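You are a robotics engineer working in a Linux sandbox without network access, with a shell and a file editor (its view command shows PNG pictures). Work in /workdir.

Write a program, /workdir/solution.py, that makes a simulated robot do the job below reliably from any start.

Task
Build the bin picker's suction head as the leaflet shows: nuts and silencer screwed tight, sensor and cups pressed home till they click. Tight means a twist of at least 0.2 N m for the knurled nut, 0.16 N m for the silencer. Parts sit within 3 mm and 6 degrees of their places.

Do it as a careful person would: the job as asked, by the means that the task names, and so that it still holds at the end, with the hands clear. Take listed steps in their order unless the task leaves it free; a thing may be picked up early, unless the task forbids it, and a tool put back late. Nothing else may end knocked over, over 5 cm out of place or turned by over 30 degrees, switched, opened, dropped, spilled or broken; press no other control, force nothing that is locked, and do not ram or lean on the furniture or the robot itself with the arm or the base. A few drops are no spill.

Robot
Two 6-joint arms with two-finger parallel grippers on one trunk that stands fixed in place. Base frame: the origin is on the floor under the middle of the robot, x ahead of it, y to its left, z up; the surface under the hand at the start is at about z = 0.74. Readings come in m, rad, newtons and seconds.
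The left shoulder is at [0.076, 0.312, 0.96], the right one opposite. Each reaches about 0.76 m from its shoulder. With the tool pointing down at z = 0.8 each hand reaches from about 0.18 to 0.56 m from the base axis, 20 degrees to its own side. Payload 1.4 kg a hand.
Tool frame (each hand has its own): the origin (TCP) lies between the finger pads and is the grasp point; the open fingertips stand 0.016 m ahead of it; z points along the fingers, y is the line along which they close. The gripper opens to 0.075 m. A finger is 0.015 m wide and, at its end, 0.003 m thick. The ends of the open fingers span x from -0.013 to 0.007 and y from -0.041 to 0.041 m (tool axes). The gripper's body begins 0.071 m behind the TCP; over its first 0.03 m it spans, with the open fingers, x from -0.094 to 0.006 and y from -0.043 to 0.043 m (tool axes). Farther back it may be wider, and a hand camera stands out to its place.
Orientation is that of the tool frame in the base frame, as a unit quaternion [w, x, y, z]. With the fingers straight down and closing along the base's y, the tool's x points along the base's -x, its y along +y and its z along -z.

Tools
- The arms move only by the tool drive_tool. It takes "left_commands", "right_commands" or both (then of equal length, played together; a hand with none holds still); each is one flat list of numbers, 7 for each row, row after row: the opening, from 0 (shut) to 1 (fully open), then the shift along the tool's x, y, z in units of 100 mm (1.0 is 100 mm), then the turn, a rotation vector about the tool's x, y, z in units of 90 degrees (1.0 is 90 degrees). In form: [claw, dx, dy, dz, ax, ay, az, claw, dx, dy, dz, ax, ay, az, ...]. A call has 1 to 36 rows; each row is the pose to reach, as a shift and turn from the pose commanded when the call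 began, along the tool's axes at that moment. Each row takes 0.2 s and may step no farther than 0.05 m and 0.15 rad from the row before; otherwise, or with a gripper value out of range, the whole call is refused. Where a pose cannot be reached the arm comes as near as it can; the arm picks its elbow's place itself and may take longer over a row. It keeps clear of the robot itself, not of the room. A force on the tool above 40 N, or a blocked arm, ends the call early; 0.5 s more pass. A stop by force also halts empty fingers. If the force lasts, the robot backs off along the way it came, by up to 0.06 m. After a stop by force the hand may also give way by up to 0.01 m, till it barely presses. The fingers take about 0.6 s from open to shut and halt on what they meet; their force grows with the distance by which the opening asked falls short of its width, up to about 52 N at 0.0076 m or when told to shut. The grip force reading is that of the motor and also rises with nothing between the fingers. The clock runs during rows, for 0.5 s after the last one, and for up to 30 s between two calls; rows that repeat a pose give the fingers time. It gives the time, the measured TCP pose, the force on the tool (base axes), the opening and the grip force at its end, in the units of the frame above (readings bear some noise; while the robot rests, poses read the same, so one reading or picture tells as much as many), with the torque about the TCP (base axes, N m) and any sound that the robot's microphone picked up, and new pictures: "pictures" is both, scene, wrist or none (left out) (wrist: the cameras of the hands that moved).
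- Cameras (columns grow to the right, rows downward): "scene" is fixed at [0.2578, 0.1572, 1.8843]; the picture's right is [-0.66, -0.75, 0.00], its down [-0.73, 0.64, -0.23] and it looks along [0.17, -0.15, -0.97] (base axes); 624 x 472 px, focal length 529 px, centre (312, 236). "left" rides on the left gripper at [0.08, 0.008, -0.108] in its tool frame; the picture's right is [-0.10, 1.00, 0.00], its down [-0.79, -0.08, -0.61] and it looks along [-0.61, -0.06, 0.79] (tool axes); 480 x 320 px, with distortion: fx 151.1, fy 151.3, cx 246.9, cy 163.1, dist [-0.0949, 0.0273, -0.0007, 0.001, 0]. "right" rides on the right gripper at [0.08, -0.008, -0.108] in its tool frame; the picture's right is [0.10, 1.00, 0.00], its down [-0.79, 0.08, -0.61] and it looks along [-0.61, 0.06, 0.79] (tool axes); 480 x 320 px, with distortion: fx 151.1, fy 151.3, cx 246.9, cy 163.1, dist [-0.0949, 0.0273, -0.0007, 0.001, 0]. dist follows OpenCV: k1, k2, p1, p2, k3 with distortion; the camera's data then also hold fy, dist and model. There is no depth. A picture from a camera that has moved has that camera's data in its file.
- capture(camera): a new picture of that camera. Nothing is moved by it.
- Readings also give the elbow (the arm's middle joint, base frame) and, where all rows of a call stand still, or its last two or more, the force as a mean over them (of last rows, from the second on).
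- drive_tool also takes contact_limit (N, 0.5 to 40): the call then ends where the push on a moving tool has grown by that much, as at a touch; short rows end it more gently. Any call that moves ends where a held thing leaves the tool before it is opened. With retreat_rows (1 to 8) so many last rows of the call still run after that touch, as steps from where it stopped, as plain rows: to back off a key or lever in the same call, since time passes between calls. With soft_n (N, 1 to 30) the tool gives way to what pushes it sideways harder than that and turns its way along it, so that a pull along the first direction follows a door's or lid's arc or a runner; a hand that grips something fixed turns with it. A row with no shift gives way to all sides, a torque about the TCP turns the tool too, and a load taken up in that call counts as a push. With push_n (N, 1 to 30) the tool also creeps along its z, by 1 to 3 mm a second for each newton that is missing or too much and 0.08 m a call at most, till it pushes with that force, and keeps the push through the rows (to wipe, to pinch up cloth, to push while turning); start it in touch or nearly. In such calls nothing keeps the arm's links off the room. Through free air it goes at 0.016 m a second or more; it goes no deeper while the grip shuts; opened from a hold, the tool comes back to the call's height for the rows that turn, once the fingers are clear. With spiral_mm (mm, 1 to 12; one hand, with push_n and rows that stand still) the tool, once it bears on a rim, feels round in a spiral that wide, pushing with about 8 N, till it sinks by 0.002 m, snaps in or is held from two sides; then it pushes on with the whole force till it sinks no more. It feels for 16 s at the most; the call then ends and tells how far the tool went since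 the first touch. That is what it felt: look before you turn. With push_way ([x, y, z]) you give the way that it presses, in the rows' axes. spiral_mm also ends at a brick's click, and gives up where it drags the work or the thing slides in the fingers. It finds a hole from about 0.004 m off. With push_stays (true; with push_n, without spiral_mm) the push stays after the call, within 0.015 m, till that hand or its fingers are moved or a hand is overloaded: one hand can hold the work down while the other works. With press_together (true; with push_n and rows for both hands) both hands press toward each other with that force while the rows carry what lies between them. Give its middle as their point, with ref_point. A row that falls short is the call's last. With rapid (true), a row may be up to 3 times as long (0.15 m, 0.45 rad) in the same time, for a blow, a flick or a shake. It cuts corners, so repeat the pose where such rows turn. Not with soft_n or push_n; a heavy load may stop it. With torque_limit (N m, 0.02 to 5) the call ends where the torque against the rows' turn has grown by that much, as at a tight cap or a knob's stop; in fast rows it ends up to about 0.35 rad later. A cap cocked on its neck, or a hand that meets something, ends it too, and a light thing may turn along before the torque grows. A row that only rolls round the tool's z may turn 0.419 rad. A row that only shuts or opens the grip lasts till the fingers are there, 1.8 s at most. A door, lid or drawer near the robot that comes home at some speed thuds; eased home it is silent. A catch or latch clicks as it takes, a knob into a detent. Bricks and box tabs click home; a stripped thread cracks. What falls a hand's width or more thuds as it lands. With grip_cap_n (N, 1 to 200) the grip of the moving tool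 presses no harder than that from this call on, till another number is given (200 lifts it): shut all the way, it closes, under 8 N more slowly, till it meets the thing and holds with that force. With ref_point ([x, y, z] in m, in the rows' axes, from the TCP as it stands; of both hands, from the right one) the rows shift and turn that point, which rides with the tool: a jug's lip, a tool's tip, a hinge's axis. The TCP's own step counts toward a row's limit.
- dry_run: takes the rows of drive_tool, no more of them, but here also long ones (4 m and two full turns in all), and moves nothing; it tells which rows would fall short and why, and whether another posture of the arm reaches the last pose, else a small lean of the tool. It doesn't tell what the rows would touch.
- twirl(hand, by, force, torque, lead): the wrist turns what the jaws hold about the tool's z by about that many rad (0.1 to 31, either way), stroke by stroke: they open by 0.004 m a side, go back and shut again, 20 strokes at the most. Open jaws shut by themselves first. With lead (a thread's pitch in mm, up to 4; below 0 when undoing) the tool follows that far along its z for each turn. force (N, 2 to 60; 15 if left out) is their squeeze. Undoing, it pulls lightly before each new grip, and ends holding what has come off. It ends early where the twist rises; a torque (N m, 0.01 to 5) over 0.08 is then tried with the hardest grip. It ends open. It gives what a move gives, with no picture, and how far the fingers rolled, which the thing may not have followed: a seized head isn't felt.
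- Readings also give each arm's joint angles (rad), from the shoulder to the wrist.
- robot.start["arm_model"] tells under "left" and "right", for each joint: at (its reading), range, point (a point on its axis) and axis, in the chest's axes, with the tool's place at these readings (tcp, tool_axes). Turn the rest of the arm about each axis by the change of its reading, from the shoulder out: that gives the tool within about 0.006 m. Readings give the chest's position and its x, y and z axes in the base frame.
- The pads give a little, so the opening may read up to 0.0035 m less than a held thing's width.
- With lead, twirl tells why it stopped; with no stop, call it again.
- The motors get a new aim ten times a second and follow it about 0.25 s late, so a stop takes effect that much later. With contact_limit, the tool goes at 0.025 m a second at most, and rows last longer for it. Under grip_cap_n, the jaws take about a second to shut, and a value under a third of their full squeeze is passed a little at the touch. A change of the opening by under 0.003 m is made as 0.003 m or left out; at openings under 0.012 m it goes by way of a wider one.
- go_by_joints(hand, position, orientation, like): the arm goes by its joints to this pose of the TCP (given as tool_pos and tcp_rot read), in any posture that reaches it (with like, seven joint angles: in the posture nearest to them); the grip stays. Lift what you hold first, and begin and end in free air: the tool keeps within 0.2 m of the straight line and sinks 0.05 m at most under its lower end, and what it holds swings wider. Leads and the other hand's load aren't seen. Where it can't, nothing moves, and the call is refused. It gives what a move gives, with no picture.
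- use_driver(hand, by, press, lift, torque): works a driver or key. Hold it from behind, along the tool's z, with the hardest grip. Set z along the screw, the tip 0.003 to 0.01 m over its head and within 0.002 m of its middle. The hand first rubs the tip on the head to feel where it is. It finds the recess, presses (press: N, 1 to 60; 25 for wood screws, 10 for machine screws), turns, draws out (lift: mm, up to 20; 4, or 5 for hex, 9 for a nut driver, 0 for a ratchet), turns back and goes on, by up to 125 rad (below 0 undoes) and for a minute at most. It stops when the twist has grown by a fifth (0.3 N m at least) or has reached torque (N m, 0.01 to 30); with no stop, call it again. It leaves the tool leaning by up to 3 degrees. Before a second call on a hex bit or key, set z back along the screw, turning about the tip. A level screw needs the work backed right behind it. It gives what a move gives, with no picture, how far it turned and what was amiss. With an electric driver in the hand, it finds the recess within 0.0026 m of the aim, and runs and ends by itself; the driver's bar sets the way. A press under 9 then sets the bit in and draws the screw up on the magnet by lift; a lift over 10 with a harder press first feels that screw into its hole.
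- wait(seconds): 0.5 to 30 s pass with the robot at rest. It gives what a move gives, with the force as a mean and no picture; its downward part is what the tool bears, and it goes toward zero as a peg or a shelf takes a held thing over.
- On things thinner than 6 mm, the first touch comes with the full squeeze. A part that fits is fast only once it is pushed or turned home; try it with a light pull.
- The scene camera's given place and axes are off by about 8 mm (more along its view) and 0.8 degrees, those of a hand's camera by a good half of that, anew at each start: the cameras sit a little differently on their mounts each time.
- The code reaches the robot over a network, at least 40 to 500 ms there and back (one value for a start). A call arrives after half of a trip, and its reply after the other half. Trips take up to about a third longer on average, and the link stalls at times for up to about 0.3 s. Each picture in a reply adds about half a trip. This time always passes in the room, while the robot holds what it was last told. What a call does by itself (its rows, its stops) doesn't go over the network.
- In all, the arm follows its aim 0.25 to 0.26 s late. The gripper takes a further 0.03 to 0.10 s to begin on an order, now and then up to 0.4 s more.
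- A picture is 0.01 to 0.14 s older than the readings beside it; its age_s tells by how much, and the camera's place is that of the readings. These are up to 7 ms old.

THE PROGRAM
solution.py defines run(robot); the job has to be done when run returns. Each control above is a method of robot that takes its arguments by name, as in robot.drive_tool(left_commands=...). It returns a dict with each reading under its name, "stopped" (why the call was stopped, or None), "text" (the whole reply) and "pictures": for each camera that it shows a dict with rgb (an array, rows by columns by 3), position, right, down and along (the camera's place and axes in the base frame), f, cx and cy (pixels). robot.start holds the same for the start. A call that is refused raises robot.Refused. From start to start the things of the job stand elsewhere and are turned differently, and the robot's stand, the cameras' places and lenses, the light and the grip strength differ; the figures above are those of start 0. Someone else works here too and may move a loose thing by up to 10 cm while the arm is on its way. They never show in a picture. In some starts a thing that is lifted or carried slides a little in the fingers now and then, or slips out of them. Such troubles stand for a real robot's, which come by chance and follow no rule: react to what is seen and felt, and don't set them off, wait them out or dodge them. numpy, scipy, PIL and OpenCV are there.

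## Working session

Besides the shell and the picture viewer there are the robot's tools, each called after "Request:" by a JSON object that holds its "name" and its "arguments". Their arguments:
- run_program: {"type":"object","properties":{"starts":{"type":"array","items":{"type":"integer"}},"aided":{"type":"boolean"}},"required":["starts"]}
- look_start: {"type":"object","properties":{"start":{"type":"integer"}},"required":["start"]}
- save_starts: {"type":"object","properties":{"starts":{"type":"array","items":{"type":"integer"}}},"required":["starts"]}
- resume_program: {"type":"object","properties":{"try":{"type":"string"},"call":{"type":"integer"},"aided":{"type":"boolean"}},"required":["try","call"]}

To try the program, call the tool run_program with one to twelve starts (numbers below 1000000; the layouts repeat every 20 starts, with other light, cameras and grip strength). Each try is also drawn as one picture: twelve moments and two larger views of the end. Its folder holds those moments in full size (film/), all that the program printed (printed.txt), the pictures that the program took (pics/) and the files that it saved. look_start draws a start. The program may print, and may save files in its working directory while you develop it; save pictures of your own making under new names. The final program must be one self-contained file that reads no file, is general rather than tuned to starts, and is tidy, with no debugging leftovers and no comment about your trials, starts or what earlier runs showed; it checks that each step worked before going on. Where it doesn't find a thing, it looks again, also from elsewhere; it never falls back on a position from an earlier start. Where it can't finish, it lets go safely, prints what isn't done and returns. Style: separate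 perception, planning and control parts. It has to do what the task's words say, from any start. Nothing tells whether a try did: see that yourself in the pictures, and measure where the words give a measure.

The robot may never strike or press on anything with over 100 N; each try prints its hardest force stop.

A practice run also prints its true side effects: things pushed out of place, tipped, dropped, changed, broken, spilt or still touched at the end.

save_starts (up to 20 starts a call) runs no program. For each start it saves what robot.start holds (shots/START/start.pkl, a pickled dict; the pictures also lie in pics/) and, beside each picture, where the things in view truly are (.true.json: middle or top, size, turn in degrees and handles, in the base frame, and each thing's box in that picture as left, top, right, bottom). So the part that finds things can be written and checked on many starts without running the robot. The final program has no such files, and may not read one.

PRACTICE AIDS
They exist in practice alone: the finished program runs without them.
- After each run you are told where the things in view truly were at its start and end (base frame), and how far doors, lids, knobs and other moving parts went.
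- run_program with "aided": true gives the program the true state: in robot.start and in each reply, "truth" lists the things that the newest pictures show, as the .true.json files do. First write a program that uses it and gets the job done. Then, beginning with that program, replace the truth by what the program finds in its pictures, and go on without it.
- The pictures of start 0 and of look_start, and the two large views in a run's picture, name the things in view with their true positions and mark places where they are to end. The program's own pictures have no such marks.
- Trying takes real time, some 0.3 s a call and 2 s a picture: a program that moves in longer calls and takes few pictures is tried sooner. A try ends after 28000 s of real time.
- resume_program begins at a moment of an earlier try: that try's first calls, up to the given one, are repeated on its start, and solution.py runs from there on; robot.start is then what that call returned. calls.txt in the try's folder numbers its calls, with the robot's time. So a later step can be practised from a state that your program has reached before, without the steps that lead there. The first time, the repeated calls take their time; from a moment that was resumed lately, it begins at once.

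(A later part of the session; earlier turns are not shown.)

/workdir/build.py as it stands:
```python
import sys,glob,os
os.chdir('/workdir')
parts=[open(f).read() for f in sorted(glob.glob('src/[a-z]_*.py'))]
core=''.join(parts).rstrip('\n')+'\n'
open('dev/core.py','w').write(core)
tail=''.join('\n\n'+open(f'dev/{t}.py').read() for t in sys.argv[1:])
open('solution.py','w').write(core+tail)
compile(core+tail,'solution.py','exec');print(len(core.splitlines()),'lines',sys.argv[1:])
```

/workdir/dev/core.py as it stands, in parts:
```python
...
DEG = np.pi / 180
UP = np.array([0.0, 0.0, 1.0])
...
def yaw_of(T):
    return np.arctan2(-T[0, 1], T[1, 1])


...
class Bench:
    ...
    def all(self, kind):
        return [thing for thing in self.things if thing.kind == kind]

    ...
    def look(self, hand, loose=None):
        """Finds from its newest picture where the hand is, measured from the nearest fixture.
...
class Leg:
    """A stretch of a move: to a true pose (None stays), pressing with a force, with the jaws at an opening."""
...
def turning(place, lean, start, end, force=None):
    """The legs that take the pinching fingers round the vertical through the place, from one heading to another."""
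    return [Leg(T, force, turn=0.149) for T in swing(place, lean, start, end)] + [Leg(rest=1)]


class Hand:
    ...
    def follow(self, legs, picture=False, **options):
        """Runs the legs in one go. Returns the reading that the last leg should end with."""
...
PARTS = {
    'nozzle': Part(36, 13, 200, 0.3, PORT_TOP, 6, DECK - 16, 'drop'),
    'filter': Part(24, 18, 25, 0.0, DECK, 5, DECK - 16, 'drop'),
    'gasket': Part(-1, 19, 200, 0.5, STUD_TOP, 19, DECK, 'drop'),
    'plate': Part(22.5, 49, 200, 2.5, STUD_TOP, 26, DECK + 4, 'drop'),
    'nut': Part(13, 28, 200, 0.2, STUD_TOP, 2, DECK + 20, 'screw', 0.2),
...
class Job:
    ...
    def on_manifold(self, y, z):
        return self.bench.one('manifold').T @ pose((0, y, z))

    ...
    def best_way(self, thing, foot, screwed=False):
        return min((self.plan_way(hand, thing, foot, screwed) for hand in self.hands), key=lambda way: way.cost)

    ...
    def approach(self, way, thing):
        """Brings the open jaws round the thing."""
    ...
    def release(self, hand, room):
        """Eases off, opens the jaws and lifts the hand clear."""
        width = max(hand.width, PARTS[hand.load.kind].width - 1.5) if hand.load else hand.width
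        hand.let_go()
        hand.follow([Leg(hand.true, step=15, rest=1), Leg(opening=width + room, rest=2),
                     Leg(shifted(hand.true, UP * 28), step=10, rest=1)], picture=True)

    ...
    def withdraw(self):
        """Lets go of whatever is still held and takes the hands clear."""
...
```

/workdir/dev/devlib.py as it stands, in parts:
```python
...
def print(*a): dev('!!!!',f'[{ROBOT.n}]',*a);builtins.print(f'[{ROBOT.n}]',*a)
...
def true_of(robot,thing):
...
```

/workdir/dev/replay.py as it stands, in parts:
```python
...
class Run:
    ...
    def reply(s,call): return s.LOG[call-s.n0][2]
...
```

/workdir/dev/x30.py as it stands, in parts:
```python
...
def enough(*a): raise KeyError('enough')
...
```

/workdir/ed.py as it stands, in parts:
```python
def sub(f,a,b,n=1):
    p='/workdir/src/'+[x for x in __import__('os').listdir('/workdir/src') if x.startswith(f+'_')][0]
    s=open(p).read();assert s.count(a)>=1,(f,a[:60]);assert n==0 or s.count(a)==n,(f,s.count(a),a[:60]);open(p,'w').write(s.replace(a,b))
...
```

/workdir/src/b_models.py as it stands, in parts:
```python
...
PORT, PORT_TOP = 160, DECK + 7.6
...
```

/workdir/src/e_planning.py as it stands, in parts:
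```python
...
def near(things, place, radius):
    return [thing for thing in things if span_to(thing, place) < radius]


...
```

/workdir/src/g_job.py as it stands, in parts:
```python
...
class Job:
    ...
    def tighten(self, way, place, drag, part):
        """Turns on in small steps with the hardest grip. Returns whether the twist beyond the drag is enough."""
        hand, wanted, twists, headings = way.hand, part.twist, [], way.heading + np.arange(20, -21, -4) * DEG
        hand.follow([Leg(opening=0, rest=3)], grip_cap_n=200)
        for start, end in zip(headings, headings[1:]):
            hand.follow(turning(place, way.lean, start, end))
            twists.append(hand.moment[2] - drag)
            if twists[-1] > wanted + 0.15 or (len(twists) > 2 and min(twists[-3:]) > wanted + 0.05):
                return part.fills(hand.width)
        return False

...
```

```bash
cd /workdir && grep -n "tighten\|screw_down\|go_back" runs/057_start191/dev.txt | awk '/tighten/{for(i=4;i>=1;i--) if(b[i]!="") {print b[i]; b[i]=""}; print; next} {b[4]=b[3];b[3]=b[2];b[2]=b[1];b[1]=$0}' | cut -c1-200 | head -50
```

```text
200:[154] l screw_down w=26.3 F=[7.6 -3.8 0.1] Mz=0.05 off=[0.2 1.5 1.0] [0.3 -0.4 0.5]
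201:[155] l screw_down w=26.3 F=[5.8 -3.3 0.1] Mz=0.14 off=[0.3 1.3 0.7] [0.1 -0.4 1.0]
202:[156] l screw_down w=26.3 F=[4.5 -2.5 0.5] Mz=0.25 off=[0.4 1.3 0.7] [-0.1 -0.5 1.6]
203:[157] l go_back q=1.00 sur=[-0.3 -0.4 -0.0] nut:0.65 w=39.5 F=[-2.0 1.2 -0.4] Mz=-0.04 off=[1.5 -0.7 0.7] [0.1 -0.4 0.1] TRUE=[566 154 832] 0/-65 e-t=[-0.5 -0.5 0.2]
204:[158] l tighten w=25.8 F=[2.7 -0.9 0.8] Mz=0.02
205:[159] l tighten w=25.8 F=[4.5 -3.2 0.2] Mz=0.30 off=[1.9 1.7 0.0] [0.2 -0.5 2.0]
206:[160] l tighten w=25.8 F=[5.8 -3.5 0.2] Mz=0.43 off=[2.1 1.9 0.1] [0.2 -0.7 2.3]
307:[256] r screw_down w=25.8 F=[5.5 2.1 0.5] Mz=0.08 off=[0.8 1.2 1.0] [0.3 -0.5 0.4]
308:[257] r screw_down w=25.8 F=[-4.9 -3.2 -0.0] Mz=0.10 off=[0.9 1.3 0.7] [0.0 -0.2 0.6]
309:[258] r screw_down w=25.8 F=[-7.1 -5.3 -0.1] Mz=0.21 off=[0.8 1.1 0.9] [-0.1 -0.0 1.3]
310:[259] r go_back q=0.89 sur=[-0.0 -0.0 -0.0] nut:0.54 w=38.6 F=[-4.6 -1.4 -0.1] Mz=-0.01 off=[1.3 0.1 1.7] [0.5 -0.4 0.1] TRUE=[566 -54 832] 0/-104 e-t=[-0.5 -0.5 -0.3]
311:[260] r tighten w=26.3 F=[-2.7 -0.8 0.4] Mz=0.02
312:[261] r tighten w=26.3 F=[2.4 -0.2 -0.2] Mz=0.25 off=[-0.0 2.1 1.4] [0.7 -0.6 1.6]
313:[262] r tighten w=26.3 F=[-1.4 -2.1 0.4] Mz=0.38 off=[0.0 2.3 1.5] [0.2 -0.2 2.3]
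314:[263] r tighten w=26.3 F=[3.7 -0.8 -0.6] Mz=0.46 off=[-0.1 2.3 1.6] [0.2 -0.4 2.5]
373:[316] l screw_down w=30.8 F=[-4.1 -0.1 -0.8] Mz=0.01 off=[1.8 0.4 -0.4] [0.2 -0.1 0.1]
374:[317] l screw_down w=30.8 F=[-5.2 -0.8 -0.2] Mz=0.15 off=[2.2 0.6 -0.6] [0.2 -0.0 0.7]
375:[318] l screw_down w=30.8 F=[-7.1 -0.7 -0.0] Mz=0.41 off=[2.3 0.7 -0.6] [0.2 0.0 1.0]
376:[319] l go_back q=0.93 sur=[0.2 0.1 -0.3] silencer:0.81 w=42.6 F=[-0.7 0.4 0.1] Mz=-0.02 off=[1.8 -0.4 0.7] [-0.1 -0.3 -0.1] TRUE=[566 210 822] 0/-91 e-t=[-0.5 -0.5 0.3]
377:[320] l tighten w=30.5 F=[-4.8 1.2 0.3] Mz=-0.03
378:[321] l tighten w=30.5 F=[0.5 -0.8 -0.9] Mz=0.33 off=[1.6 0.5 0.6] [-0.1 -0.4 1.7]
379:[322] l tighten w=30.5 F=[4.6 -2.5 0.6] Mz=0.62 off=[1.6 0.6 0.6] [-0.3 -0.4 2.8]
```

```bash
cd /workdir && grep -il "crack" runs/*/dev.txt | head; grep -h " tighten \| screw_down " runs/0[45]*/dev.txt | sed -E 's/.* (tighten|screw_down) w=([0-9.]+).*Mz=(-?[0-9.]+).*/\1 \2 \3/' | awk '$3>0.6{print ($2>28.5?"silencer":"nut"), $1, $3}' | sort -k3 -n | tail -12; grep -h "heard" runs/0[45]*/dev.txt | sed -E 's/.*(heard[^]]*).*/\1/' | cut -c1-80 | sort | uniq -c | sort -rn | head
```

```text
silencer tighten 0.70
silencer tighten 0.71
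silencer tighten 0.71
silencer tighten 0.74
silencer tighten 0.74
silencer tighten 0.75
silencer tighten 0.75
silencer tighten 0.75
silencer tighten 0.77
silencer tighten 0.81
silencer tighten 0.83
silencer tighten 0.87
    399 heard: snap'
      1 heard: thud', 'stopped in row 9 (right hand): the held thing left the tool; the 
      1 heard: thud', 'stopped in row 12 (right hand): the held thing left the tool; the
      1 heard: thud'
```

```bash
cd /workdir && grep -B4 -A1 -h " tighten .*Mz=0\.\(7[4-9]\|8\)" runs/0[45]*/dev.txt | cut -c1-170 | head -64
```

```text
[336] l tighten w=30.5 F=[3.1 -1.9 0.9] Mz=0.23 off=[1.5 0.5 2.8] [0.1 -0.6 1.1]
[337] l tighten w=30.5 F=[-2.0 -0.8 0.4] Mz=0.23 off=[1.6 0.8 2.6] [0.1 -0.6 1.6]
[338] l tighten w=30.5 F=[0.7 -1.0 0.9] Mz=0.26 off=[1.5 0.7 2.7] [0.0 -0.5 1.8]
[339] l tighten w=30.5 F=[1.7 -1.4 0.8] Mz=0.29 off=[1.4 0.6 2.6] [-0.1 -0.4 1.8]
[340] l tighten w=30.5 F=[4.9 -3.1 1.7] Mz=0.77 off=[1.8 0.2 2.6] [-0.5 -0.6 4.2]
[341] l release q=0.73 sur=[0.2 -0.3 -0.7] silencer:0.85 w=40.5 F=[-0.5 0.3 -1.4] Mz=0.04 off=[0.7 -0.4 1.0] [0.0 0.3 0.3] TRUE=[566 210 822] 0/-52 e-t=[-0.4 -0.6 0.2]
--
[329] l screw_down w=31.0 F=[-3.7 -1.1 0.1] Mz=0.25 off=[0.9 1.5 -1.0] [0.7 0.3 1.5]
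[330] l go_back q=1.00 sur=[0.0 0.6 -0.1] silencer:0.98 w=42.8 F=[-1.4 1.1 0.4] Mz=-0.05 off=[0.9 -0.4 1.9] [-0.1 -0.1 -0.2] TRUE=[566 210 822] 0/-77 e-t=[-0.5 -0.5 0.5]
[331] l tighten w=30.6 F=[-0.7 0.6 0.1] Mz=-0.03
[332] l tighten w=30.6 F=[0.2 -0.7 0.3] Mz=0.22 off=[0.4 0.7 2.1] [0.1 -0.2 1.8]
[333] l tighten w=30.2 F=[-0.8 -1.8 0.8] Mz=0.75 off=[0.0 0.5 2.0] [-0.3 -0.1 4.3]
[334] l release q=0.97 sur=[0.1 -0.5 -0.1] silencer:0.98 w=40.3 F=[-4.4 0.8 -1.0] Mz=-0.01 off=[0.6 -0.7 3.0] [-0.0 0.2 0.1] TRUE=[566 210 822] 0/-78 e-t=[-0.4 -0.5 0.4]
--
[327] l screw_down w=30.7 F=[-4.5 -0.9 0.3] Mz=0.31 off=[1.3 0.7 1.8] [0.1 -0.2 1.4]
[328] l go_back q=0.96 sur=[0.2 0.3 0.2] silencer:0.89 w=42.8 F=[-4.9 1.7 -0.3] Mz=-0.02 off=[0.2 -0.1 2.7] [0.1 -0.3 -0.2] TRUE=[566 210 822] 0/-67 e-t=[-0.5 -0.5 0.7]
[329] l tighten w=30.3 F=[-0.6 0.7 0.5] Mz=-0.03
[330] l tighten w=30.3 F=[6.7 -2.6 0.1] Mz=0.33 off=[0.7 1.3 1.8] [0.1 -0.6 2.2]
[331] l tighten w=30.3 F=[-5.5 -1.2 0.1] Mz=0.83 off=[1.1 1.0 1.5] [-0.4 -0.2 4.6]
[332] l release q=1.00 sur=[-0.0 0.0 -0.1] silencer:0.94 w=40.4 F=[2.5 -0.8 0.0] Mz=0.00 off=[0.0 -0.1 2.9] [-0.1 0.1 -0.0] TRUE=[566 210 822] 0/-69 e-t=[-0.4 -0.6 0.7]
--
[323] l go_back q=0.97 sur=[0.2 0.2 -0.2] silencer:0.97 w=43.1 F=[-5.8 1.3 -0.7] Mz=-0.01 off=[0.9 0.2 2.1] [0.0 0.1 -0.4] TRUE=[566 210 822] 0/-45 e-t=[-0.5 -0.5 0.5]
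[324] l tighten w=30.4 F=[1.0 0.1 0.9] Mz=-0.03
[325] l tighten w=30.4 F=[7.0 -2.9 1.0] Mz=0.28 off=[1.0 0.9 2.3] [-0.1 -0.6 1.2]
[326] l tighten w=30.4 F=[-0.4 -1.4 1.6] Mz=0.32 off=[1.0 0.5 2.0] [-0.1 -0.3 1.5]
[327] l tighten w=30.4 F=[-4.5 -1.4 0.4] Mz=0.87 off=[0.9 0.5 2.0] [-0.4 -0.2 5.0]
[328] l release q=0.96 sur=[-0.3 -0.2 0.2] silencer:0.92 w=40.3 F=[2.0 0.4 -1.2] Mz=0.03 off=[2.1 0.4 1.0] [0.0 -0.2 0.2] TRUE=[566 210 822] 0/-51 e-t=[-0.4 -0.5 0.7]
--
[348] l tighten w=30.2 F=[0.8 0.4 1.0] Mz=0.00
[349] l tighten w=30.2 F=[6.0 -2.0 0.5] Mz=0.24 off=[1.9 1.0 3.3] [0.3 -0.4 1.6]
[350] l tighten w=30.2 F=[-1.2 -0.9 0.6] Mz=0.30 off=[1.6 1.0 3.0] [0.2 -0.6 1.8]
[351] l tighten w=30.2 F=[-3.9 -0.7 0.6] Mz=0.36 off=[1.3 0.9 2.9] [0.1 -0.4 2.2]
[352] l tighten w=30.2 F=[-4.6 -1.4 0.1] Mz=0.74 off=[1.8 0.6 2.7] [-0.2 -0.3 4.3]
[353] l release q=1.00 sur=[-0.0 0.5 -0.4] silencer:0.85 w=40.3 F=[-0.6 -0.2 -0.2] Mz=0.04 off=[1.4 -0.9 3.2] [-0.4 -0.2 0.1] TRUE=[566 210 822] 0/-79 e-t=[-0.4 -0.4 0.0]
--
[362] l screw_down w=31.0 F=[5.0 -2.3 0.3] Mz=0.26 off=[1.1 0.7 1.2] [0.1 -0.1 1.5]
[363] l go_back q=1.00 sur=[0.3 0.9 -0.0] silencer:0.77 w=42.9 F=[-4.6 1.7 0.1] Mz=-0.04 off=[1.1 0.8 2.3] [-0.1 -0.0 -0.3] TRUE=[566 210 822] 0/-93 e-t=[-0.5 -0.5 0.2]
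[364] l tighten w=30.2 F=[1.5 0.1 0.8] Mz=-0.11
[365] l tighten w=30.2 F=[4.4 -2.2 -0.3] Mz=0.24 off=[1.4 1.2 2.6] [-0.2 -0.3 1.3]
[366] l tighten w=30.2 F=[1.4 -2.6 1.2] Mz=0.81 off=[1.5 1.4 2.4] [-0.2 -0.5 4.4]
[367] l release q=0.96 sur=[-0.2 -1.1 0.0] silencer:0.79 w=40.3 F=[0.1 -0.2 -1.5] Mz=0.02 off=[0.2 -1.1 2.6] [-0.1 -0.0 -0.1] TRUE=[566 210 822] 0/-96 e-t=[-0.4 -0.5 -0.1
--
[308] l tighten w=30.5 F=[1.3 -0.4 -0.3] Mz=0.17 off=[2.0 0.3 2.0] [-0.2 -0.5 1.3]
[309] l tighten w=30.5 F=[1.4 -0.9 1.1] Mz=0.27 off=[2.3 1.5 1.6] [-0.4 -0.4 1.9]
[310] l tighten w=30.5 F=[3.2 -0.9 0.9] Mz=0.26 off=[2.1 -0.3 1.8] [-0.4 -0.4 1.6]
[311] l tighten w=30.5 F=[4.7 -1.2 1.2] Mz=0.32 off=[2.3 1.1 1.7] [-0.5 -0.4 2.3]
[312] l tighten w=30.5 F=[-0.6 -1.4 0.7] Mz=0.74 off=[2.1 -0.3 1.5] [-0.6 -0.3 4.1]
[313] l release q=0.76 sur=[-0.3 -0.9 -0.9] silencer:0.92 w=40.6 F=[11.8 -2.4 0.7] Mz=-0.03 off=[1.7 0.2 2.9] [0.1 -0.0 0.1] TRUE=[566 210 822] 0/-51 e-t=[-0.3 -0.3 0.6]
--
[325] l screw_down w=30.6 F=[-6.7 -1.4 0.1] Mz=0.21 off=[0.8 0.9 0.5] [0.4 0.2 0.8]
[326] l go_back q=0.86 sur=[0.6 -0.5 -0.3] silencer:0.89 w=42.8 F=[-2.1 1.0 -0.4] Mz=0.00 off=[0.5 -0.6 0.8] [0.0 0.1 -0.4] TRUE=[566 210 822] 0/-91 e-t=[-0.5 -0.5 0.3]
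[327] l tighten w=30.3 F=[1.4 0.1 0.6] Mz=-0.01
[328] l tighten w=30.3 F=[2.1 -1.7 -1.6] Mz=0.26 off=[0.6 0.5 0.7] [-0.1 -0.5 1.3]
[329] l tighten w=30.6 F=[5.5 -4.0 0.4] Mz=0.75 off=[0.3 0.6 1.0] [-0.8 -0.5 4.0]
[330] l release q=0.72 sur=[-0.0 -2.0 -0.5] silencer:0.87 w=40.5 F=[8.8 -3.4 -0.3] Mz=0.07 off=[0.9 -2.6 3.7] [-0.1 0.2 -0.2] TRUE=[566 210 822] 0/-93 e-t=[-0.5 -0.6 0.4]
--
[320] l screw_down w=30.7 F=[-4.1 -0.5 -0.2] Mz=0.12 off=[0.1 0.4 1.3] [-0.1 -0.2 0.9]
[321] l screw_down w=30.7 F=[-6.5 -1.5 -0.2] Mz=0.37 off=[0.2 0.9 1.5] [0.0 0.3 1.6]
[322] l go_back q=1.00 sur=[0.2 0.1 -0.2] silencer:0.82 w=42.7 F=[-2.5 1.1 0.2] Mz=-0.03 off=[0.3 0.3 1.7] [0.2 -0.2 0.0] TRUE=[566 210 822] 0/-82 e-t=[-0.5 -0.5 0.1]
[323] l tighten w=30.7 F=[-1.1 0.9 0.6] Mz=-0.10
[324] l tighten w=30.7 F=[5.2 -4.4 -0.3] Mz=0.75 off=[1.7 1.4 2.1] [-0.4 -0.7 3.0]
[325] l release q=0.82 sur=[-0.5 -0.6 -0.2] silencer:0.92 w=40.8 F=[-1.1 0.1 -1.3] Mz=0.04 off=[0.3 -1.8 4.3] [-0.1 0.1 -0.3] TRUE=[566 210 822] 0/-82 e-t=[-0.6 -0.5 0.2]
```

```bash
cd /workdir && grep "fit ('sensor" runs/057_start200/dev.txt runs/057_start193/dev.txt && C=$(grep "fit ('sensor" runs/057_start200/dev.txt | sed -E 's/.*call ([0-9]+).*/\1/') && cat > dev/x31.py <<E
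RESUME=('057_start200',$C)
def exp(robot):
    job=Job(robot)
    for kind,y in (('silencer',PORT),('nut',104),('nut',-104)):
        part=PARTS[kind];seat=job.on_manifold(y,part.seat);thing=near(job.bench.all(kind),seat[:3,3],8)[0]
        way=job.best_way(thing,seat,True);job.approach(way,thing);hand=way.hand
        place=seat[:3,3]+UP*(part.pinch+1);h0=way.heading-20*DEG
        hand.follow([Leg(hand.true),Leg(opening=part.width+11,rest=1),*turning(place,way.lean,yaw_of(hand.true),h0-6*DEG),*turning(place,way.lean,h0-6*DEG,h0)],picture=True)
        job.bench.look(hand)
        hand.follow([Leg(opening=0,rest=3)],grip_cap_n=200)
        out=[];hs=h0+np.arange(0,41,2)*DEG
        for a,b in zip(hs,hs[1:]):
            hand.follow(turning(place,way.lean,a,b),picture=True)
            out.append(f'{hand.moment[2]:.2f}@{true_of(robot,thing)[2]["yaw"]:.0f}')
        print(kind,y,*out)
        job.release(hand,10)
    job.withdraw()
E
python3 build.py devlib x31; echo $C
```

```text
runs/057_start200/dev.txt:######## fit ('sensor', -160) call 329 t=1094 cpu=55 real=1425
runs/057_start193/dev.txt:######## fit ('sensor', -160) call 330 t=1047 cpu=54 real=1366
2008 lines ['devlib', 'x31']
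329
```

Request:
{"name": "resume_program", "arguments": {"try": "057_start200", "call": 329, "aided": true}}

```text
start 200: the program ran to its end; ended at 1248 s after 78 calls; force stops 0; side effects: none; picture: runs/058_start200/film.png
truly, at the start (base frame, m): filter cartridge middle [0.476, -0.18, 0.757], turned -90.0 degrees; filter cartridge middle [0.476, -0.264, 0.757], turned -90.0 degrees; filter cartridge middle [0.476, -0.306, 0.757], turned -90.0 degrees; filter cartridge middle [0.476, -0.39, 0.757], turned -90.0 degrees; ejector nozzle middle [0.476, -0.222, 0.764], turned -90.0 degrees; gasket middle [0.581, -0.305, 0.756], turned -90.0 degrees; cup plate middle [0.581, 0.405, 0.769], turned -90.0 degrees; knurled nut middle [0.474, 0.149, 0.748], turned -90.0 degrees; knurled nut middle [0.425, 0.202, 0.748], turned -63.0 degrees; silencer middle [0.431, -0.02, 0.758], turned -59.0 degrees; proximity sensor middle [0.476, -0.348, 0.766], turned -90.0 degrees; large suction cup middle [0.476, 0.478, 0.763], turned -90.0 degrees; small suction cup middle [0.476, 0.416, 0.763], turned -90.0 degrees; small suction cup middle [0.476, 0.292, 0.763], turned -90.0 degrees; large suction cup middle [0.476, 0.354, 0.763], turned -90.0 degrees
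truly, at the end (base frame, m): gasket middle [0.565, 0.049, 0.806], turned -90.0 degrees; cup plate middle [0.566, 0.05, 0.823], turned -90.0 degrees; knurled nut middle [0.566, -0.054, 0.832], turned -97.0 degrees; knurled nut middle [0.566, 0.154, 0.832], turned -47.0 degrees; silencer middle [0.566, 0.21, 0.822], turned 12.0 degrees; proximity sensor middle [0.476, -0.348, 0.766], turned -90.0 degrees; large suction cup middle [0.476, 0.478, 0.763], turned -90.0 degrees; small suction cup middle [0.476, 0.416, 0.763], turned -90.0 degrees; small suction cup middle [0.476, 0.292, 0.763], turned -90.0 degrees; large suction cup middle [0.476, 0.354, 0.763], turned -90.0 degrees
[353] silencer 160 -0.19@-27 -0.30@-26 -0.21@-23 -0.28@-22 -0.26@-20 -0.26@-18 -0.24@-16 -0.20@-13 -0.19@-11 -0.18@-9 -0.16@-7 -0.12@-5 -0.10@-3 -0.09@-1 -0.05@1 -0.08@3 -0.03@6 -0.06@8 -0.08@10 -0.02@12
[379] nut 104 -0.26@-87 -0.25@-85 -0.30@-83 -0.18@-81 -0.19@-79 -0.19@-77 -0.15@-75 -0.15@-73 -0.14@-71 -0.12@-68 -0.12@-66 -0.11@-64 -0.09@-62 -0.12@-60 -0.08@-58 -0.11@-56 -0.03@-53 -0.05@-52 -0.03@-50 -0.03@-47
[405] nut -104 -0.23@-136 -0.35@-134 -0.33@-133 -0.28@-130 -0.22@-128 -0.24@-126 -0.18@-123 -0.19@-122 -0.17@-120 -0.11@-117 -0.13@-115 -0.14@-113 -0.08@-111 -0.09@-109 -0.11@-107 -0.10@-105 -0.10@-103 -0.09@-101 -0.07@-99 -0.06@-96
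```

```bash
cd /workdir && cat > dev/x31.py <<E
RESUME=('057_start200',329)
def exp(robot):
    job=Job(robot)
    for kind,y in (('nut',104),('nut',-104),('silencer',PORT)):
        part=PARTS[kind];seat=job.on_manifold(y,part.seat);thing=near(job.bench.all(kind),seat[:3,3],8)[0]
        way=job.best_way(thing,seat,True);job.approach(way,thing);hand=way.hand
        place=seat[:3,3]+UP*(part.pinch+1);h=way.heading+5*DEG
        hand.follow([Leg(hand.true),Leg(opening=part.width+11,rest=1),*turning(place,way.lean,yaw_of(hand.true),h+6*DEG),*turning(place,way.lean,h+6*DEG,h)],picture=True)
        job.bench.look(hand)
        hand.follow([Leg(opening=0,rest=3)],grip_cap_n=200,picture=True)
        print(kind,y,'begin',true_of(robot,thing)[2]["yaw"],way.headings)
        for step,n,top in ((-2,14,0.95),(3,22,9),(-2,40,1.3)):
            out=[]
            for i in range(n):
                hand.follow(turning(place,way.lean,h,h+step*DEG),picture=True);h+=step*DEG
                out.append(f'{hand.moment[2]:.2f}@{true_of(robot,thing)[2]["yaw"]:.0f}'+(str(hand.reply.get('heard') or '')))
                if hand.moment[2]>top: break
            print('   ',step,*out)
        job.release(hand,10)
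    job.withdraw()
E
python3 build.py devlib x31
```

```text
2008 lines ['devlib', 'x31']
```

Request:
{"name": "resume_program", "arguments": {"try": "057_start200", "call": 329, "aided": true}}

```text
start 200: the program ran to its end; ended at 1520 s after 243 calls; force stops 0; side effects: none; picture: runs/059_start200/film.png
truly, at the start (base frame, m): filter cartridge middle [0.476, -0.18, 0.757], turned -90.0 degrees; filter cartridge middle [0.476, -0.264, 0.757], turned -90.0 degrees; filter cartridge middle [0.476, -0.306, 0.757], turned -90.0 degrees; filter cartridge middle [0.476, -0.39, 0.757], turned -90.0 degrees; ejector nozzle middle [0.476, -0.222, 0.764], turned -90.0 degrees; gasket middle [0.581, -0.305, 0.756], turned -90.0 degrees; cup plate middle [0.581, 0.405, 0.769], turned -90.0 degrees; knurled nut middle [0.474, 0.149, 0.748], turned -90.0 degrees; knurled nut middle [0.425, 0.202, 0.748], turned -63.0 degrees; silencer middle [0.431, -0.02, 0.758], turned -59.0 degrees; proximity sensor middle [0.476, -0.348, 0.766], turned -90.0 degrees; large suction cup middle [0.476, 0.478, 0.763], turned -90.0 degrees; small suction cup middle [0.476, 0.416, 0.763], turned -90.0 degrees; small suction cup middle [0.476, 0.292, 0.763], turned -90.0 degrees; large suction cup middle [0.476, 0.354, 0.763], turned -90.0 degrees
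truly, at the end (base frame, m): gasket middle [0.565, 0.049, 0.806], turned -90.0 degrees; cup plate middle [0.566, 0.05, 0.823], turned -90.0 degrees; knurled nut middle [0.566, -0.054, 0.832], turned -152.0 degrees; knurled nut middle [0.566, 0.154, 0.832], turned -104.0 degrees; silencer middle [0.566, 0.21, 0.822], turned -28.0 degrees; proximity sensor middle [0.476, -0.348, 0.766], turned -90.0 degrees; large suction cup middle [0.476, 0.478, 0.763], turned -90.0 degrees; small suction cup middle [0.476, 0.416, 0.763], turned -90.0 degrees; small suction cup middle [0.476, 0.292, 0.763], turned -90.0 degrees; large suction cup middle [0.476, 0.354, 0.763], turned -90.0 degrees
[333] nut 104 begin -87.0 [0.5938808581870811, -1.1514483938072484]
[347]     -2 0.20@-87 0.34@-88 0.45@-89 0.46@-90 0.45@-92 0.58@-93 0.61@-94 0.62@-96 0.61@-97 0.64@-98 0.76@-99 0.73@-101 0.75@-101 0.75@-102
[369]     3 0.22@-102 -0.13@-102 -0.30@-102 -0.29@-102 -0.43@-101 -0.64@-101 -0.60@-98 -0.46@-95 -0.46@-91 -0.38@-88 -0.33@-85 -0.28@-82 -0.20@-79 -0.19@-75 -0.17@-72 -0.13@-69 -0.17@-66 -0.22@-62 -0.04@-59 -0.08@-56 -0.11@-53 -0.03@-50
[409]     -2 -0.01@-51 0.00@-53 0.06@-55 0.06@-56 0.10@-58 0.04@-60 0.13@-62 0.13@-63 0.13@-66 0.14@-67 0.11@-69 0.07@-71 0.17@-73 0.12@-75 0.17@-76 0.22@-78 0.23@-80 0.32@-82 0.29@-83 0.35@-85 0.36@-87 0.41@-88 0.45@-90 0.49@-92 0.56@-93 0.58@-95 0.61@-96 0.66@-97 0.72@-98 0.75@-100 0.79@-101 0.77@-102 0.73@-102 0.64@-102 0.70@-103 0.62@-103 0.56@-103 0.50@-104 0.53@-104 0.47@-104
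[415] nut -104 begin -136.0 [1.3251830301181768, -0.4201462218761526]
[429]     -2 0.28@-136 0.33@-136 0.45@-137 0.48@-138 0.55@-140 0.57@-141 0.55@-143 0.64@-144 0.73@-145 0.69@-146 0.74@-148 0.77@-148 0.80@-149 0.76@-150
[451]     3 0.15@-150 -0.19@-150 -0.28@-150 -0.29@-150 -0.36@-150 -0.66@-149 -0.58@-147 -0.55@-143 -0.49@-140 -0.41@-137 -0.30@-134 -0.24@-130 -0.19@-127 -0.18@-124 -0.19@-121 -0.01@-117 -0.07@-114 -0.07@-111 -0.05@-108 -0.09@-105 -0.06@-102 -0.12@-98
[491]     -2 0.06@-100 0.04@-102 0.07@-104 0.04@-106 0.06@-108 0.05@-109 0.04@-111 0.01@-113 0.14@-115 0.21@-117 0.09@-118 0.15@-120 0.13@-122 0.18@-124 0.20@-126 0.22@-127 0.26@-129 0.31@-131 0.36@-132 0.36@-134 0.42@-135 0.43@-137 0.50@-138 0.50@-140 0.56@-141 0.61@-143 0.77@-144 0.69@-145 0.74@-147 0.75@-148 0.78@-149 0.82@-150 0.73@-150 0.67@-150 0.62@-151 0.62@-151 0.54@-151 0.54@-151 0.48@-152 0.44@-152
[497] silencer 160 begin -28.0 [0.6984782818035851, -1.0468509701907445]
[508]     -2 0.38@-28 0.60@-28 0.69@-28 0.50@-28 0.52@-28 0.64@-28 0.67@-28 0.70@-28 0.83@-28 0.94@-28 1.00@-28
[530]     3 0.50@-28 -0.03@-28 -0.22@-26 -0.25@-23 -0.25@-20 -0.19@-18 -0.23@-14 -0.22@-11 -0.13@-8 -0.11@-5 -0.09@-2 -0.07@1 -0.04@4 -0.03@7 -0.07@10 -0.09@13 0.01@16 -0.04@19 -0.04@22 -0.06@25 -0.08@28 -0.08@31
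[570]     -2 0.03@29 0.03@27 0.02@25 0.07@24 0.02@20 0.10@19 0.07@17 0.10@14 0.07@12 0.07@11 0.09@8 0.07@7 0.08@4 0.11@2 0.07@0 0.08@-2 0.11@-4 0.10@-6 0.19@-8 0.11@-9 0.15@-11 0.21@-13 0.21@-15 0.24@-17 0.30@-19 0.34@-21 0.34@-23 0.32@-25 0.29@-27 0.45@-28 0.85@-28 0.93@-28 1.04@-28 0.96@-28 0.91@-28 0.92@-28 0.68@-28 0.59@-28 0.67@-28 0.68@-28
```

```bash
cd /workdir && cat > /tmp/e1.py <<'E'
import sys; sys.path.insert(0,'/workdir')
from ed import *
sub('g','''way.heading + np.arange(20, -21, -4) * DEG''','''way.heading + np.arange(20, -23, -3) * DEG''')
sub('g','''            if twists[-1] > wanted + 0.15 or (len(twists) > 2 and min(twists[-3:]) > wanted + 0.05):
''','''            if twists[-1] > 2.5 * wanted or (len(twists) > 4 and min(twists[-5:]) > wanted + 0.04):
''')
sub('g','''Returns whether the twist beyond the drag is enough."""''','''Returns whether the twist beyond the drag is ample."""''')
E
python3 /tmp/e1.py && python3 build.py devlib && grep -n "def tighten" -A11 src/g_job.py
```

```text
2008 lines ['devlib']
459:    def tighten(self, way, place, drag, part):
460-        """Turns on in small steps with the hardest grip. Returns whether the twist beyond the drag is ample."""
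461-        hand, wanted, twists, headings = way.hand, part.twist, [], way.heading + np.arange(20, -23, -3) * DEG
462-        hand.follow([Leg(opening=0, rest=3)], grip_cap_n=200)
463-        for start, end in zip(headings, headings[1:]):
464-            hand.follow(turning(place, way.lean, start, end))
465-            twists.append(hand.moment[2] - drag)
466-            if twists[-1] > 2.5 * wanted or (len(twists) > 4 and min(twists[-5:]) > wanted + 0.04):
467-                return part.fills(hand.width)
468-        return False
469-
470-    def check_seat(self, hand, thing, seat):
```

Request:
{"name": "run_program", "arguments": {"starts": [202,203,204,205,206,207,208,209,216,225], "aided": true}}

```text
start 202: the program ran to its end; ended at 1227 s after 398 calls; force stops 0; side effects: none; picture: runs/060_start202/film.png
truly, at the start (base frame, m): filter cartridge middle [0.476, -0.18, 0.757], turned -90.0 degrees; filter cartridge middle [0.476, -0.264, 0.757], turned -90.0 degrees; filter cartridge middle [0.476, -0.306, 0.757], turned -90.0 degrees; filter cartridge middle [0.476, -0.39, 0.757], turned -90.0 degrees; ejector nozzle middle [0.476, -0.222, 0.764], turned -90.0 degrees; gasket middle [0.581, -0.305, 0.756], turned -90.0 degrees; cup plate middle [0.581, 0.405, 0.769], turned -90.0 degrees; knurled nut middle [0.438, 0.041, 0.748], turned -125.0 degrees; knurled nut middle [0.501, 0.127, 0.748], turned -125.0 degrees; silencer middle [0.492, -0.056, 0.758], turned -105.0 degrees; proximity sensor middle [0.476, -0.348, 0.766], turned -90.0 degrees; large suction cup middle [0.476, 0.478, 0.763], turned -90.0 degrees; small suction cup middle [0.476, 0.416, 0.763], turned -90.0 degrees; small suction cup middle [0.476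, 0.292, 0.763], turned -90.0 degrees; large suction cup middle [0.476, 0.354, 0.763], turned -90.0 degrees
truly, at the end (base frame, m): gasket middle [0.565, 0.049, 0.806], turned -90.0 degrees; cup plate middle [0.566, 0.05, 0.823], turned -90.0 degrees; knurled nut middle [0.566, -0.054, 0.832], turned -167.0 degrees; knurled nut middle [0.566, 0.154, 0.832], turned -169.0 degrees; silencer middle [0.566, 0.21, 0.822], turned -86.0 degrees; proximity sensor middle [0.566, -0.11, 0.81], turned -63.0 degrees; large suction cup middle [0.566, 0.11, 0.845], turned -164.0 degrees; small suction cup middle [0.566, 0.07, 0.845], turned -151.0 degrees; small suction cup middle [0.565, 0.03, 0.845], turned -117.0 degrees; large suction cup middle [0.565, -0.01, 0.845], turned -150.0 degrees
[398] The suction head is built.

start 203: the program ran to its end; ended at 1147 s after 382 calls; force stops 0; side effects: none; picture: runs/060_start203/film.png
truly, at the start (base frame, m): filter cartridge middle [0.476, -0.18, 0.757], turned -90.0 degrees; filter cartridge middle [0.476, -0.264, 0.757], turned -90.0 degrees; filter cartridge middle [0.476, -0.306, 0.757], turned -90.0 degrees; filter cartridge middle [0.476, -0.39, 0.757], turned -90.0 degrees; ejector nozzle middle [0.476, -0.222, 0.764], turned -90.0 degrees; gasket middle [0.581, -0.305, 0.756], turned -90.0 degrees; cup plate middle [0.581, 0.405, 0.769], turned -90.0 degrees; knurled nut middle [0.497, 0.025, 0.748], turned -95.0 degrees; knurled nut middle [0.429, 0.217, 0.748], turned -124.0 degrees; silencer middle [0.499, -0.111, 0.758], turned -87.0 degrees; proximity sensor middle [0.476, -0.348, 0.766], turned -90.0 degrees; large suction cup middle [0.476, 0.478, 0.763], turned -90.0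 degrees; small suction cup middle [0.476, 0.416, 0.763], turned -90.0 degrees; small suction cup middle [0.476, 0.292, 0.763], turned -90.0 degrees; large suction cup middle [0.476, 0.354, 0.763], turned -90.0 degrees
truly, at the end (base frame, m): gasket middle [0.566, 0.049, 0.806], turned -90.0 degrees; cup plate middle [0.566, 0.049, 0.823], turned -90.0 degrees; knurled nut middle [0.566, -0.054, 0.832], turned -118.0 degrees; knurled nut middle [0.566, 0.154, 0.832], turned -157.0 degrees; silencer middle [0.566, 0.21, 0.822], turned -54.0 degrees; proximity sensor middle [0.566, -0.11, 0.81], turned -62.0 degrees; large suction cup middle [0.566, 0.109, 0.845], turned -154.0 degrees; small suction cup middle [0.566, 0.069, 0.845], turned -121.0 degrees; small suction cup middle [0.566, 0.029, 0.845], turned -117.0 degrees; large suction cup middle [0.566, -0.011, 0.845], turned -149.0 degrees
[382] The suction head is built.

start 204: the program ran to its end; ended at 1306 s after 378 calls; force stops 0; side effects: none; picture: runs/060_start204/film.png
truly, at the start (base frame, m): filter cartridge middle [0.476, -0.18, 0.757], turned -90.0 degrees; filter cartridge middle [0.476, -0.264, 0.757], turned -90.0 degrees; filter cartridge middle [0.476, -0.306, 0.757], turned -90.0 degrees; filter cartridge middle [0.476, -0.391, 0.757], turned -93.0 degrees; ejector nozzle middle [0.476, -0.222, 0.764], turned -90.0 degrees; gasket middle [0.581, -0.305, 0.756], turned -90.0 degrees; cup plate middle [0.581, 0.405, 0.769], turned -90.0 degrees; knurled nut middle [0.457, 0.079, 0.748], turned -65.0 degrees; knurled nut middle [0.43, 0.186, 0.748], turned -112.0 degrees; silencer middle [0.503, -0.053, 0.758], turned -94.0 degrees; proximity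 sensor middle [0.476, -0.348, 0.766], turned -90.0 degrees; large suction cup middle [0.476, 0.478, 0.763], turned -90.0 degrees; small suction cup middle [0.476, 0.416, 0.763], turned -90.0 degrees; small suction cup middle [0.476, 0.292, 0.763], turned -90.0 degrees; large suction cup middle [0.476, 0.354, 0.763], turned -90.0 degrees
truly, at the end (base frame, m): gasket middle [0.566, 0.05, 0.806], turned -90.0 degrees; cup plate middle [0.565, 0.05, 0.823], turned -90.0 degrees; knurled nut middle [0.566, -0.054, 0.832], turned -116.0 degrees; knurled nut middle [0.566, 0.154, 0.832], turned -139.0 degrees; silencer middle [0.566, 0.21, 0.822], turned -86.0 degrees; proximity sensor middle [0.566, -0.11, 0.81], turned -62.0 degrees; large suction cup middle [0.565, 0.11, 0.845], turned -155.0 degrees; small suction cup middle [0.565, 0.07, 0.845], turned -141.0 degrees; small suction cup middle [0.566, 0.03, 0.845], turned -117.0 degrees; large suction cup middle [0.566, -0.01, 0.845], turned -150.0 degrees
[378] The suction head is built.

start 205: the program ran to its end; ended at 1403 s after 400 calls; force stops 0; side effects: none; picture: runs/060_start205/film.png
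truly, at the start (base frame, m): filter cartridge middle [0.476, -0.18, 0.757], turned -90.0 degrees; filter cartridge middle [0.476, -0.264, 0.757], turned -90.0 degrees; filter cartridge middle [0.476, -0.306, 0.757], turned -90.0 degrees; filter cartridge middle [0.476, -0.39, 0.757], turned -90.0 degrees; ejector nozzle middle [0.476, -0.222, 0.764], turned -90.0 degrees; gasket middle [0.581, -0.305, 0.756], turned -90.0 degrees; cup plate middle [0.581, 0.405, 0.769], turned -90.0 degrees; knurled nut middle [0.416, 0.11, 0.748], turned -90.0 degrees; knurled nut middle [0.608, 0.207, 0.748], turned -110.0 degrees; silencer middle [0.61, -0.136, 0.758], turned -76.0 degrees; proximity sensor middle [0.476, -0.348, 0.766], turned -90.0 degrees; large suction cup middle [0.476, 0.478, 0.763], turned -90.0 degrees; small suction cup middle [0.476, 0.416, 0.763], turned -90.0 degrees; small suction cup middle [0.476, 0.292, 0.763], turned -90.0 degrees; large suction cup middle [0.476, 0.354, 0.763], turned -90.0 degrees
truly, at the end (base frame, m): gasket middle [0.565, 0.049, 0.806], turned -90.0 degrees; cup plate middle [0.565, 0.049, 0.823], turned -90.0 degrees; knurled nut middle [0.566, -0.054, 0.832], turned -138.0 degrees; knurled nut middle [0.566, 0.154, 0.832], turned 177.0 degrees; silencer middle [0.566, 0.21, 0.822], turned 11.0 degrees; proximity sensor middle [0.566, -0.11, 0.81], turned -63.0 degrees; large suction cup middle [0.565, 0.109, 0.845], turned -164.0 degrees; small suction cup middle [0.565, 0.069, 0.845], turned -151.0 degrees; small suction cup middle [0.565, 0.029, 0.845], turned -117.0 degrees; large suction cup middle [0.565, -0.011, 0.845], turned -149.0 degrees
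[400] The suction head is built.

start 206: the program ran to its end; ended at 1207 s after 390 calls; force stops 0; side effects: none; picture: runs/060_start206/film.png
truly, at the start (base frame, m): filter cartridge middle [0.476, -0.18, 0.757], turned -90.0 degrees; filter cartridge middle [0.475, -0.265, 0.757], turned -87.0 degrees; filter cartridge middle [0.476, -0.306, 0.757], turned -90.0 degrees; filter cartridge middle [0.476, -0.39, 0.757], turned -90.0 degrees; ejector nozzle middle [0.476, -0.222, 0.764], turned -90.0 degrees; gasket middle [0.581, -0.305, 0.756], turned -90.0 degrees; cup plate middle [0.581, 0.405, 0.769], turned -90.0 degrees; knurled nut middle [0.451, 0.041, 0.748], turned -56.0 degrees; knurled nut middle [0.5, 0.148, 0.748], turned -81.0 degrees; silencer middle [0.347, 0.009, 0.758], turned -109.0 degrees; proximity sensor middle [0.476, -0.348, 0.766], turned -90.0 degrees; large suction cup middle [0.476, 0.478, 0.763], turned -90.0 degrees; small suction cup middle [0.476, 0.416, 0.763], turned -90.0 degrees; small suction cup middle [0.476, 0.292, 0.763], turned -90.0 degrees; large suction cup middle [0.476, 0.354, 0.763], turned -90.0 degrees
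truly, at the end (base frame, m): gasket middle [0.565, 0.049, 0.806], turned -90.0 degrees; cup plate middle [0.565, 0.049, 0.823], turned -90.0 degrees; knurled nut middle [0.566, -0.054, 0.832], turned -100.0 degrees; knurled nut middle [0.566, 0.154, 0.832], turned -105.0 degrees; silencer middle [0.566, 0.21, 0.822], turned -73.0 degrees; proximity sensor middle [0.566, -0.11, 0.81], turned -59.0 degrees; large suction cup middle [0.565, 0.109, 0.845], turned -154.0 degrees; small suction cup middle [0.565, 0.069, 0.845], turned -121.0 degrees; small suction cup middle [0.565, 0.029, 0.845], turned -117.0 degrees; large suction cup middle [0.565, -0.011, 0.845], turned -149.0 degrees
[390] The suction head is built.

start 207: the program ran to its end; ended at 1250 s after 397 calls; force stops 0; side effects: none; picture: runs/060_start207/film.png
truly, at the start (base frame, m): filter cartridge middle [0.476, -0.18, 0.757], turned -90.0 degrees; filter cartridge middle [0.476, -0.264, 0.757], turned -90.0 degrees; filter cartridge middle [0.476, -0.306, 0.757], turned -90.0 degrees; filter cartridge middle [0.476, -0.39, 0.757], turned -90.0 degrees; ejector nozzle middle [0.476, -0.222, 0.764], turned -90.0 degrees; gasket middle [0.581, -0.305, 0.756], turned -90.0 degrees; cup plate middle [0.581, 0.405, 0.769], turned -90.0 degrees; knurled nut middle [0.461, 0.092, 0.748], turned -106.0 degrees; knurled nut middle [0.526, 0.186, 0.748], turned -82.0 degrees; silencer middle [0.428, -0.113, 0.758], turned -94.0 degrees; proximity sensor middle [0.476, -0.348, 0.766], turned -90.0 degrees; large suction cup middle [0.476, 0.478, 0.763], turned -90.0 degrees; small suction cup middle [0.476, 0.416, 0.763], turned -90.0 degrees; small suction cup middle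 [0.476, 0.292, 0.763], turned -90.0 degrees; large suction cup middle [0.476, 0.354, 0.763], turned -90.0 degrees
truly, at the end (base frame, m): gasket middle [0.565, 0.05, 0.806], turned -90.0 degrees; cup plate middle [0.565, 0.05, 0.823], turned -90.0 degrees; knurled nut middle [0.566, -0.054, 0.832], turned -154.0 degrees; knurled nut middle [0.566, 0.154, 0.832], turned -120.0 degrees; silencer middle [0.566, 0.21, 0.822], turned -56.0 degrees; proximity sensor middle [0.566, -0.11, 0.81], turned -62.0 degrees; large suction cup middle [0.565, 0.11, 0.845], turned -164.0 degrees; small suction cup middle [0.565, 0.07, 0.845], turned -151.0 degrees; small suction cup middle [0.565, 0.03, 0.845], turned -117.0 degrees; large suction cup middle [0.565, -0.01, 0.845], turned -149.0 degrees
[397] The suction head is built.

start 208: the program ran to its end; ended at 1188 s after 398 calls; force stops 0; side effects: none; picture: runs/060_start208/film.png
truly, at the start (base frame, m): filter cartridge middle [0.476, -0.18, 0.757], turned -90.0 degrees; filter cartridge middle [0.476, -0.264, 0.757], turned -90.0 degrees; filter cartridge middle [0.476, -0.306, 0.757], turned -90.0 degrees; filter cartridge middle [0.476, -0.39, 0.757], turned -90.0 degrees; ejector nozzle middle [0.476, -0.222, 0.764], turned -90.0 degrees; gasket middle [0.585, -0.306, 0.756], turned -90.0 degrees; cup plate middle [0.581, 0.405, 0.769], turned -90.0 degrees; knurled nut middle [0.395, 0.089, 0.748], turned -62.0 degrees; knurled nut middle [0.477, 0.096, 0.748], turned -121.0 degrees; silencer middle [0.419, -0.017, 0.758], turned -109.0 degrees; proximity sensor middle [0.476, -0.348, 0.766], turned -90.0 degrees; large suction cup middle [0.476, 0.478, 0.763], turned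 -90.0 degrees; small suction cup middle [0.476, 0.416, 0.763], turned -90.0 degrees; small suction cup middle [0.476, 0.292, 0.763], turned -90.0 degrees; large suction cup middle [0.476, 0.354, 0.763], turned -90.0 degrees
truly, at the end (base frame, m): gasket middle [0.565, 0.05, 0.806], turned -90.0 degrees; cup plate middle [0.565, 0.051, 0.823], turned -90.0 degrees; knurled nut middle [0.566, -0.054, 0.832], turned -111.0 degrees; knurled nut middle [0.566, 0.154, 0.832], turned -139.0 degrees; silencer middle [0.566, 0.21, 0.822], turned -78.0 degrees; proximity sensor middle [0.566, -0.11, 0.81], turned -62.0 degrees; large suction cup middle [0.565, 0.111, 0.845], turned -164.0 degrees; small suction cup middle [0.565, 0.071, 0.845], turned -151.0 degrees; small suction cup middle [0.566, 0.031, 0.845], turned -117.0 degrees; large suction cup middle [0.566, -0.009, 0.845], turned -149.0 degrees
[398] The suction head is built.

start 209: the program ran to its end; ended at 1310 s after 410 calls; force stops 0; side effects: none; picture: runs/060_start209/film.png
truly, at the start (base frame, m): filter cartridge middle [0.476, -0.18, 0.757], turned -90.0 degrees; filter cartridge middle [0.476, -0.264, 0.757], turned -90.0 degrees; filter cartridge middle [0.476, -0.306, 0.757], turned -90.0 degrees; filter cartridge middle [0.476, -0.39, 0.757], turned -90.0 degrees; ejector nozzle middle [0.476, -0.222, 0.764], turned -90.0 degrees; gasket middle [0.581, -0.305, 0.756], turned -90.0 degrees; cup plate middle [0.581, 0.405, 0.769], turned -90.0 degrees; knurled nut middle [0.493, 0.021, 0.748], turned -53.0 degrees; knurled nut middle [0.51, 0.213, 0.748], turned -99.0 degrees; silencer middle [0.383, -0.015, 0.758], turned -112.0 degrees; proximity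 sensor middle [0.476, -0.348, 0.766], turned -90.0 degrees; large suction cup middle [0.476, 0.478, 0.763], turned -90.0 degrees; small suction cup middle [0.476, 0.416, 0.763], turned -90.0 degrees; small suction cup middle [0.476, 0.292, 0.763], turned -90.0 degrees; large suction cup middle [0.476, 0.354, 0.763], turned -90.0 degrees
truly, at the end (base frame, m): gasket middle [0.566, 0.049, 0.806], turned -90.0 degrees; cup plate middle [0.566, 0.05, 0.823], turned -90.0 degrees; knurled nut middle [0.566, -0.054, 0.832], turned -82.0 degrees; knurled nut middle [0.566, 0.154, 0.832], turned -143.0 degrees; silencer middle [0.566, 0.21, 0.822], turned -78.0 degrees; proximity sensor middle [0.566, -0.11, 0.81], turned -63.0 degrees; large suction cup middle [0.566, 0.11, 0.845], turned -154.0 degrees; small suction cup middle [0.566, 0.07, 0.845], turned -151.0 degrees; small suction cup middle [0.566, 0.03, 0.845], turned -118.0 degrees; large suction cup middle [0.566, -0.01, 0.845], turned -150.0 degrees
[410] The suction head is built.

start 216: the program ran to its end; ended at 1414 s after 441 calls; force stops 0; side effects: none; picture: runs/060_start216/film.png
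truly, at the start (base frame, m): filter cartridge middle [0.526, -0.23, 0.757], turned -90.0 degrees; filter cartridge middle [0.526, -0.314, 0.757], turned -90.0 degrees; filter cartridge middle [0.526, -0.356, 0.757], turned -90.0 degrees; filter cartridge middle [0.526, -0.44, 0.757], turned -90.0 degrees; ejector nozzle middle [0.526, -0.272, 0.764], turned -90.0 degrees; gasket middle [0.631, -0.355, 0.756], turned -90.0 degrees; cup plate middle [0.631, 0.355, 0.769], turned -90.0 degrees; knurled nut middle [0.477, 0.108, 0.748], turned -96.0 degrees; knurled nut middle [0.497, 0.057, 0.748], turned -103.0 degrees; silencer middle [0.57, -0.175, 0.758], turned -108.0 degrees; proximity sensor middle [0.526, -0.398, 0.766], turned -90.0 degrees; large suction cup middle [0.526, 0.428, 0.763], turned -90.0 degrees; small suction cup middle [0.526, 0.366, 0.763], turned -90.0 degrees; small suction cup middle [0.526, 0.242, 0.763], turned -90.0 degrees; large suction cup middle [0.526, 0.304, 0.763], turned -90.0 degrees
truly, at the end (base frame, m): gasket middle [0.615, -0.001, 0.806], turned -90.0 degrees; cup plate middle [0.617, 0.0, 0.823], turned -90.0 degrees; knurled nut middle [0.616, 0.104, 0.832], turned -120.0 degrees; knurled nut middle [0.616, -0.104, 0.832], turned -150.0 degrees; silencer middle [0.616, 0.16, 0.822], turned -63.0 degrees; proximity sensor middle [0.616, -0.16, 0.81], turned -64.0 degrees; large suction cup middle [0.617, 0.06, 0.845], turned -149.0 degrees; small suction cup middle [0.617, 0.02, 0.845], turned -136.0 degrees; small suction cup middle [0.617, -0.02, 0.845], turned -114.0 degrees; large suction cup middle [0.617, -0.06, 0.845], turned -144.0 degrees
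[441] The suction head is built.

start 225: the program ran to its end; ended at 1251 s after 427 calls; force stops 0; side effects: none; picture: runs/060_start225/film.png
truly, at the start (base frame, m): filter cartridge middle [0.476, -0.18, 0.757], turned -90.0 degrees; filter cartridge middle [0.476, -0.264, 0.757], turned -90.0 degrees; filter cartridge middle [0.476, -0.306, 0.757], turned -90.0 degrees; filter cartridge middle [0.476, -0.39, 0.757], turned -90.0 degrees; ejector nozzle middle [0.476, -0.222, 0.764], turned -90.0 degrees; gasket middle [0.581, -0.305, 0.756], turned -90.0 degrees; cup plate middle [0.581, 0.405, 0.769], turned -90.0 degrees; knurled nut middle [0.416, 0.11, 0.748], turned -90.0 degrees; knurled nut middle [0.608, 0.207, 0.748], turned -110.0 degrees; silencer middle [0.611, -0.136, 0.758], turned -76.0 degrees; proximity sensor middle [0.476, -0.348, 0.766], turned -90.0 degrees; large suction cup middle [0.476, 0.478, 0.763], turned -90.0 degrees; small suction cup middle [0.476, 0.416, 0.763], turned -90.0 degrees; small suction cup middle [0.476, 0.292, 0.763], turned -90.0 degrees; large suction cup middle [0.476, 0.354, 0.763], turned -90.0 degrees
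truly, at the end (base frame, m): gasket middle [0.565, 0.05, 0.806], turned -90.0 degrees; cup plate middle [0.565, 0.05, 0.823], turned -90.0 degrees; knurled nut middle [0.566, -0.054, 0.832], turned -138.0 degrees; knurled nut middle [0.566, 0.154, 0.832], turned -177.0 degrees; silencer middle [0.566, 0.21, 0.822], turned 10.0 degrees; proximity sensor middle [0.566, -0.11, 0.81], turned -63.0 degrees; large suction cup middle [0.565, 0.11, 0.845], turned -164.0 degrees; small suction cup middle [0.565, 0.07, 0.845], turned -151.0 degrees; small suction cup middle [0.565, 0.03, 0.845], turned -117.0 degrees; large suction cup middle [0.565, -0.01, 0.845], turned -148.0 degrees
[427] The suction head is built.
```

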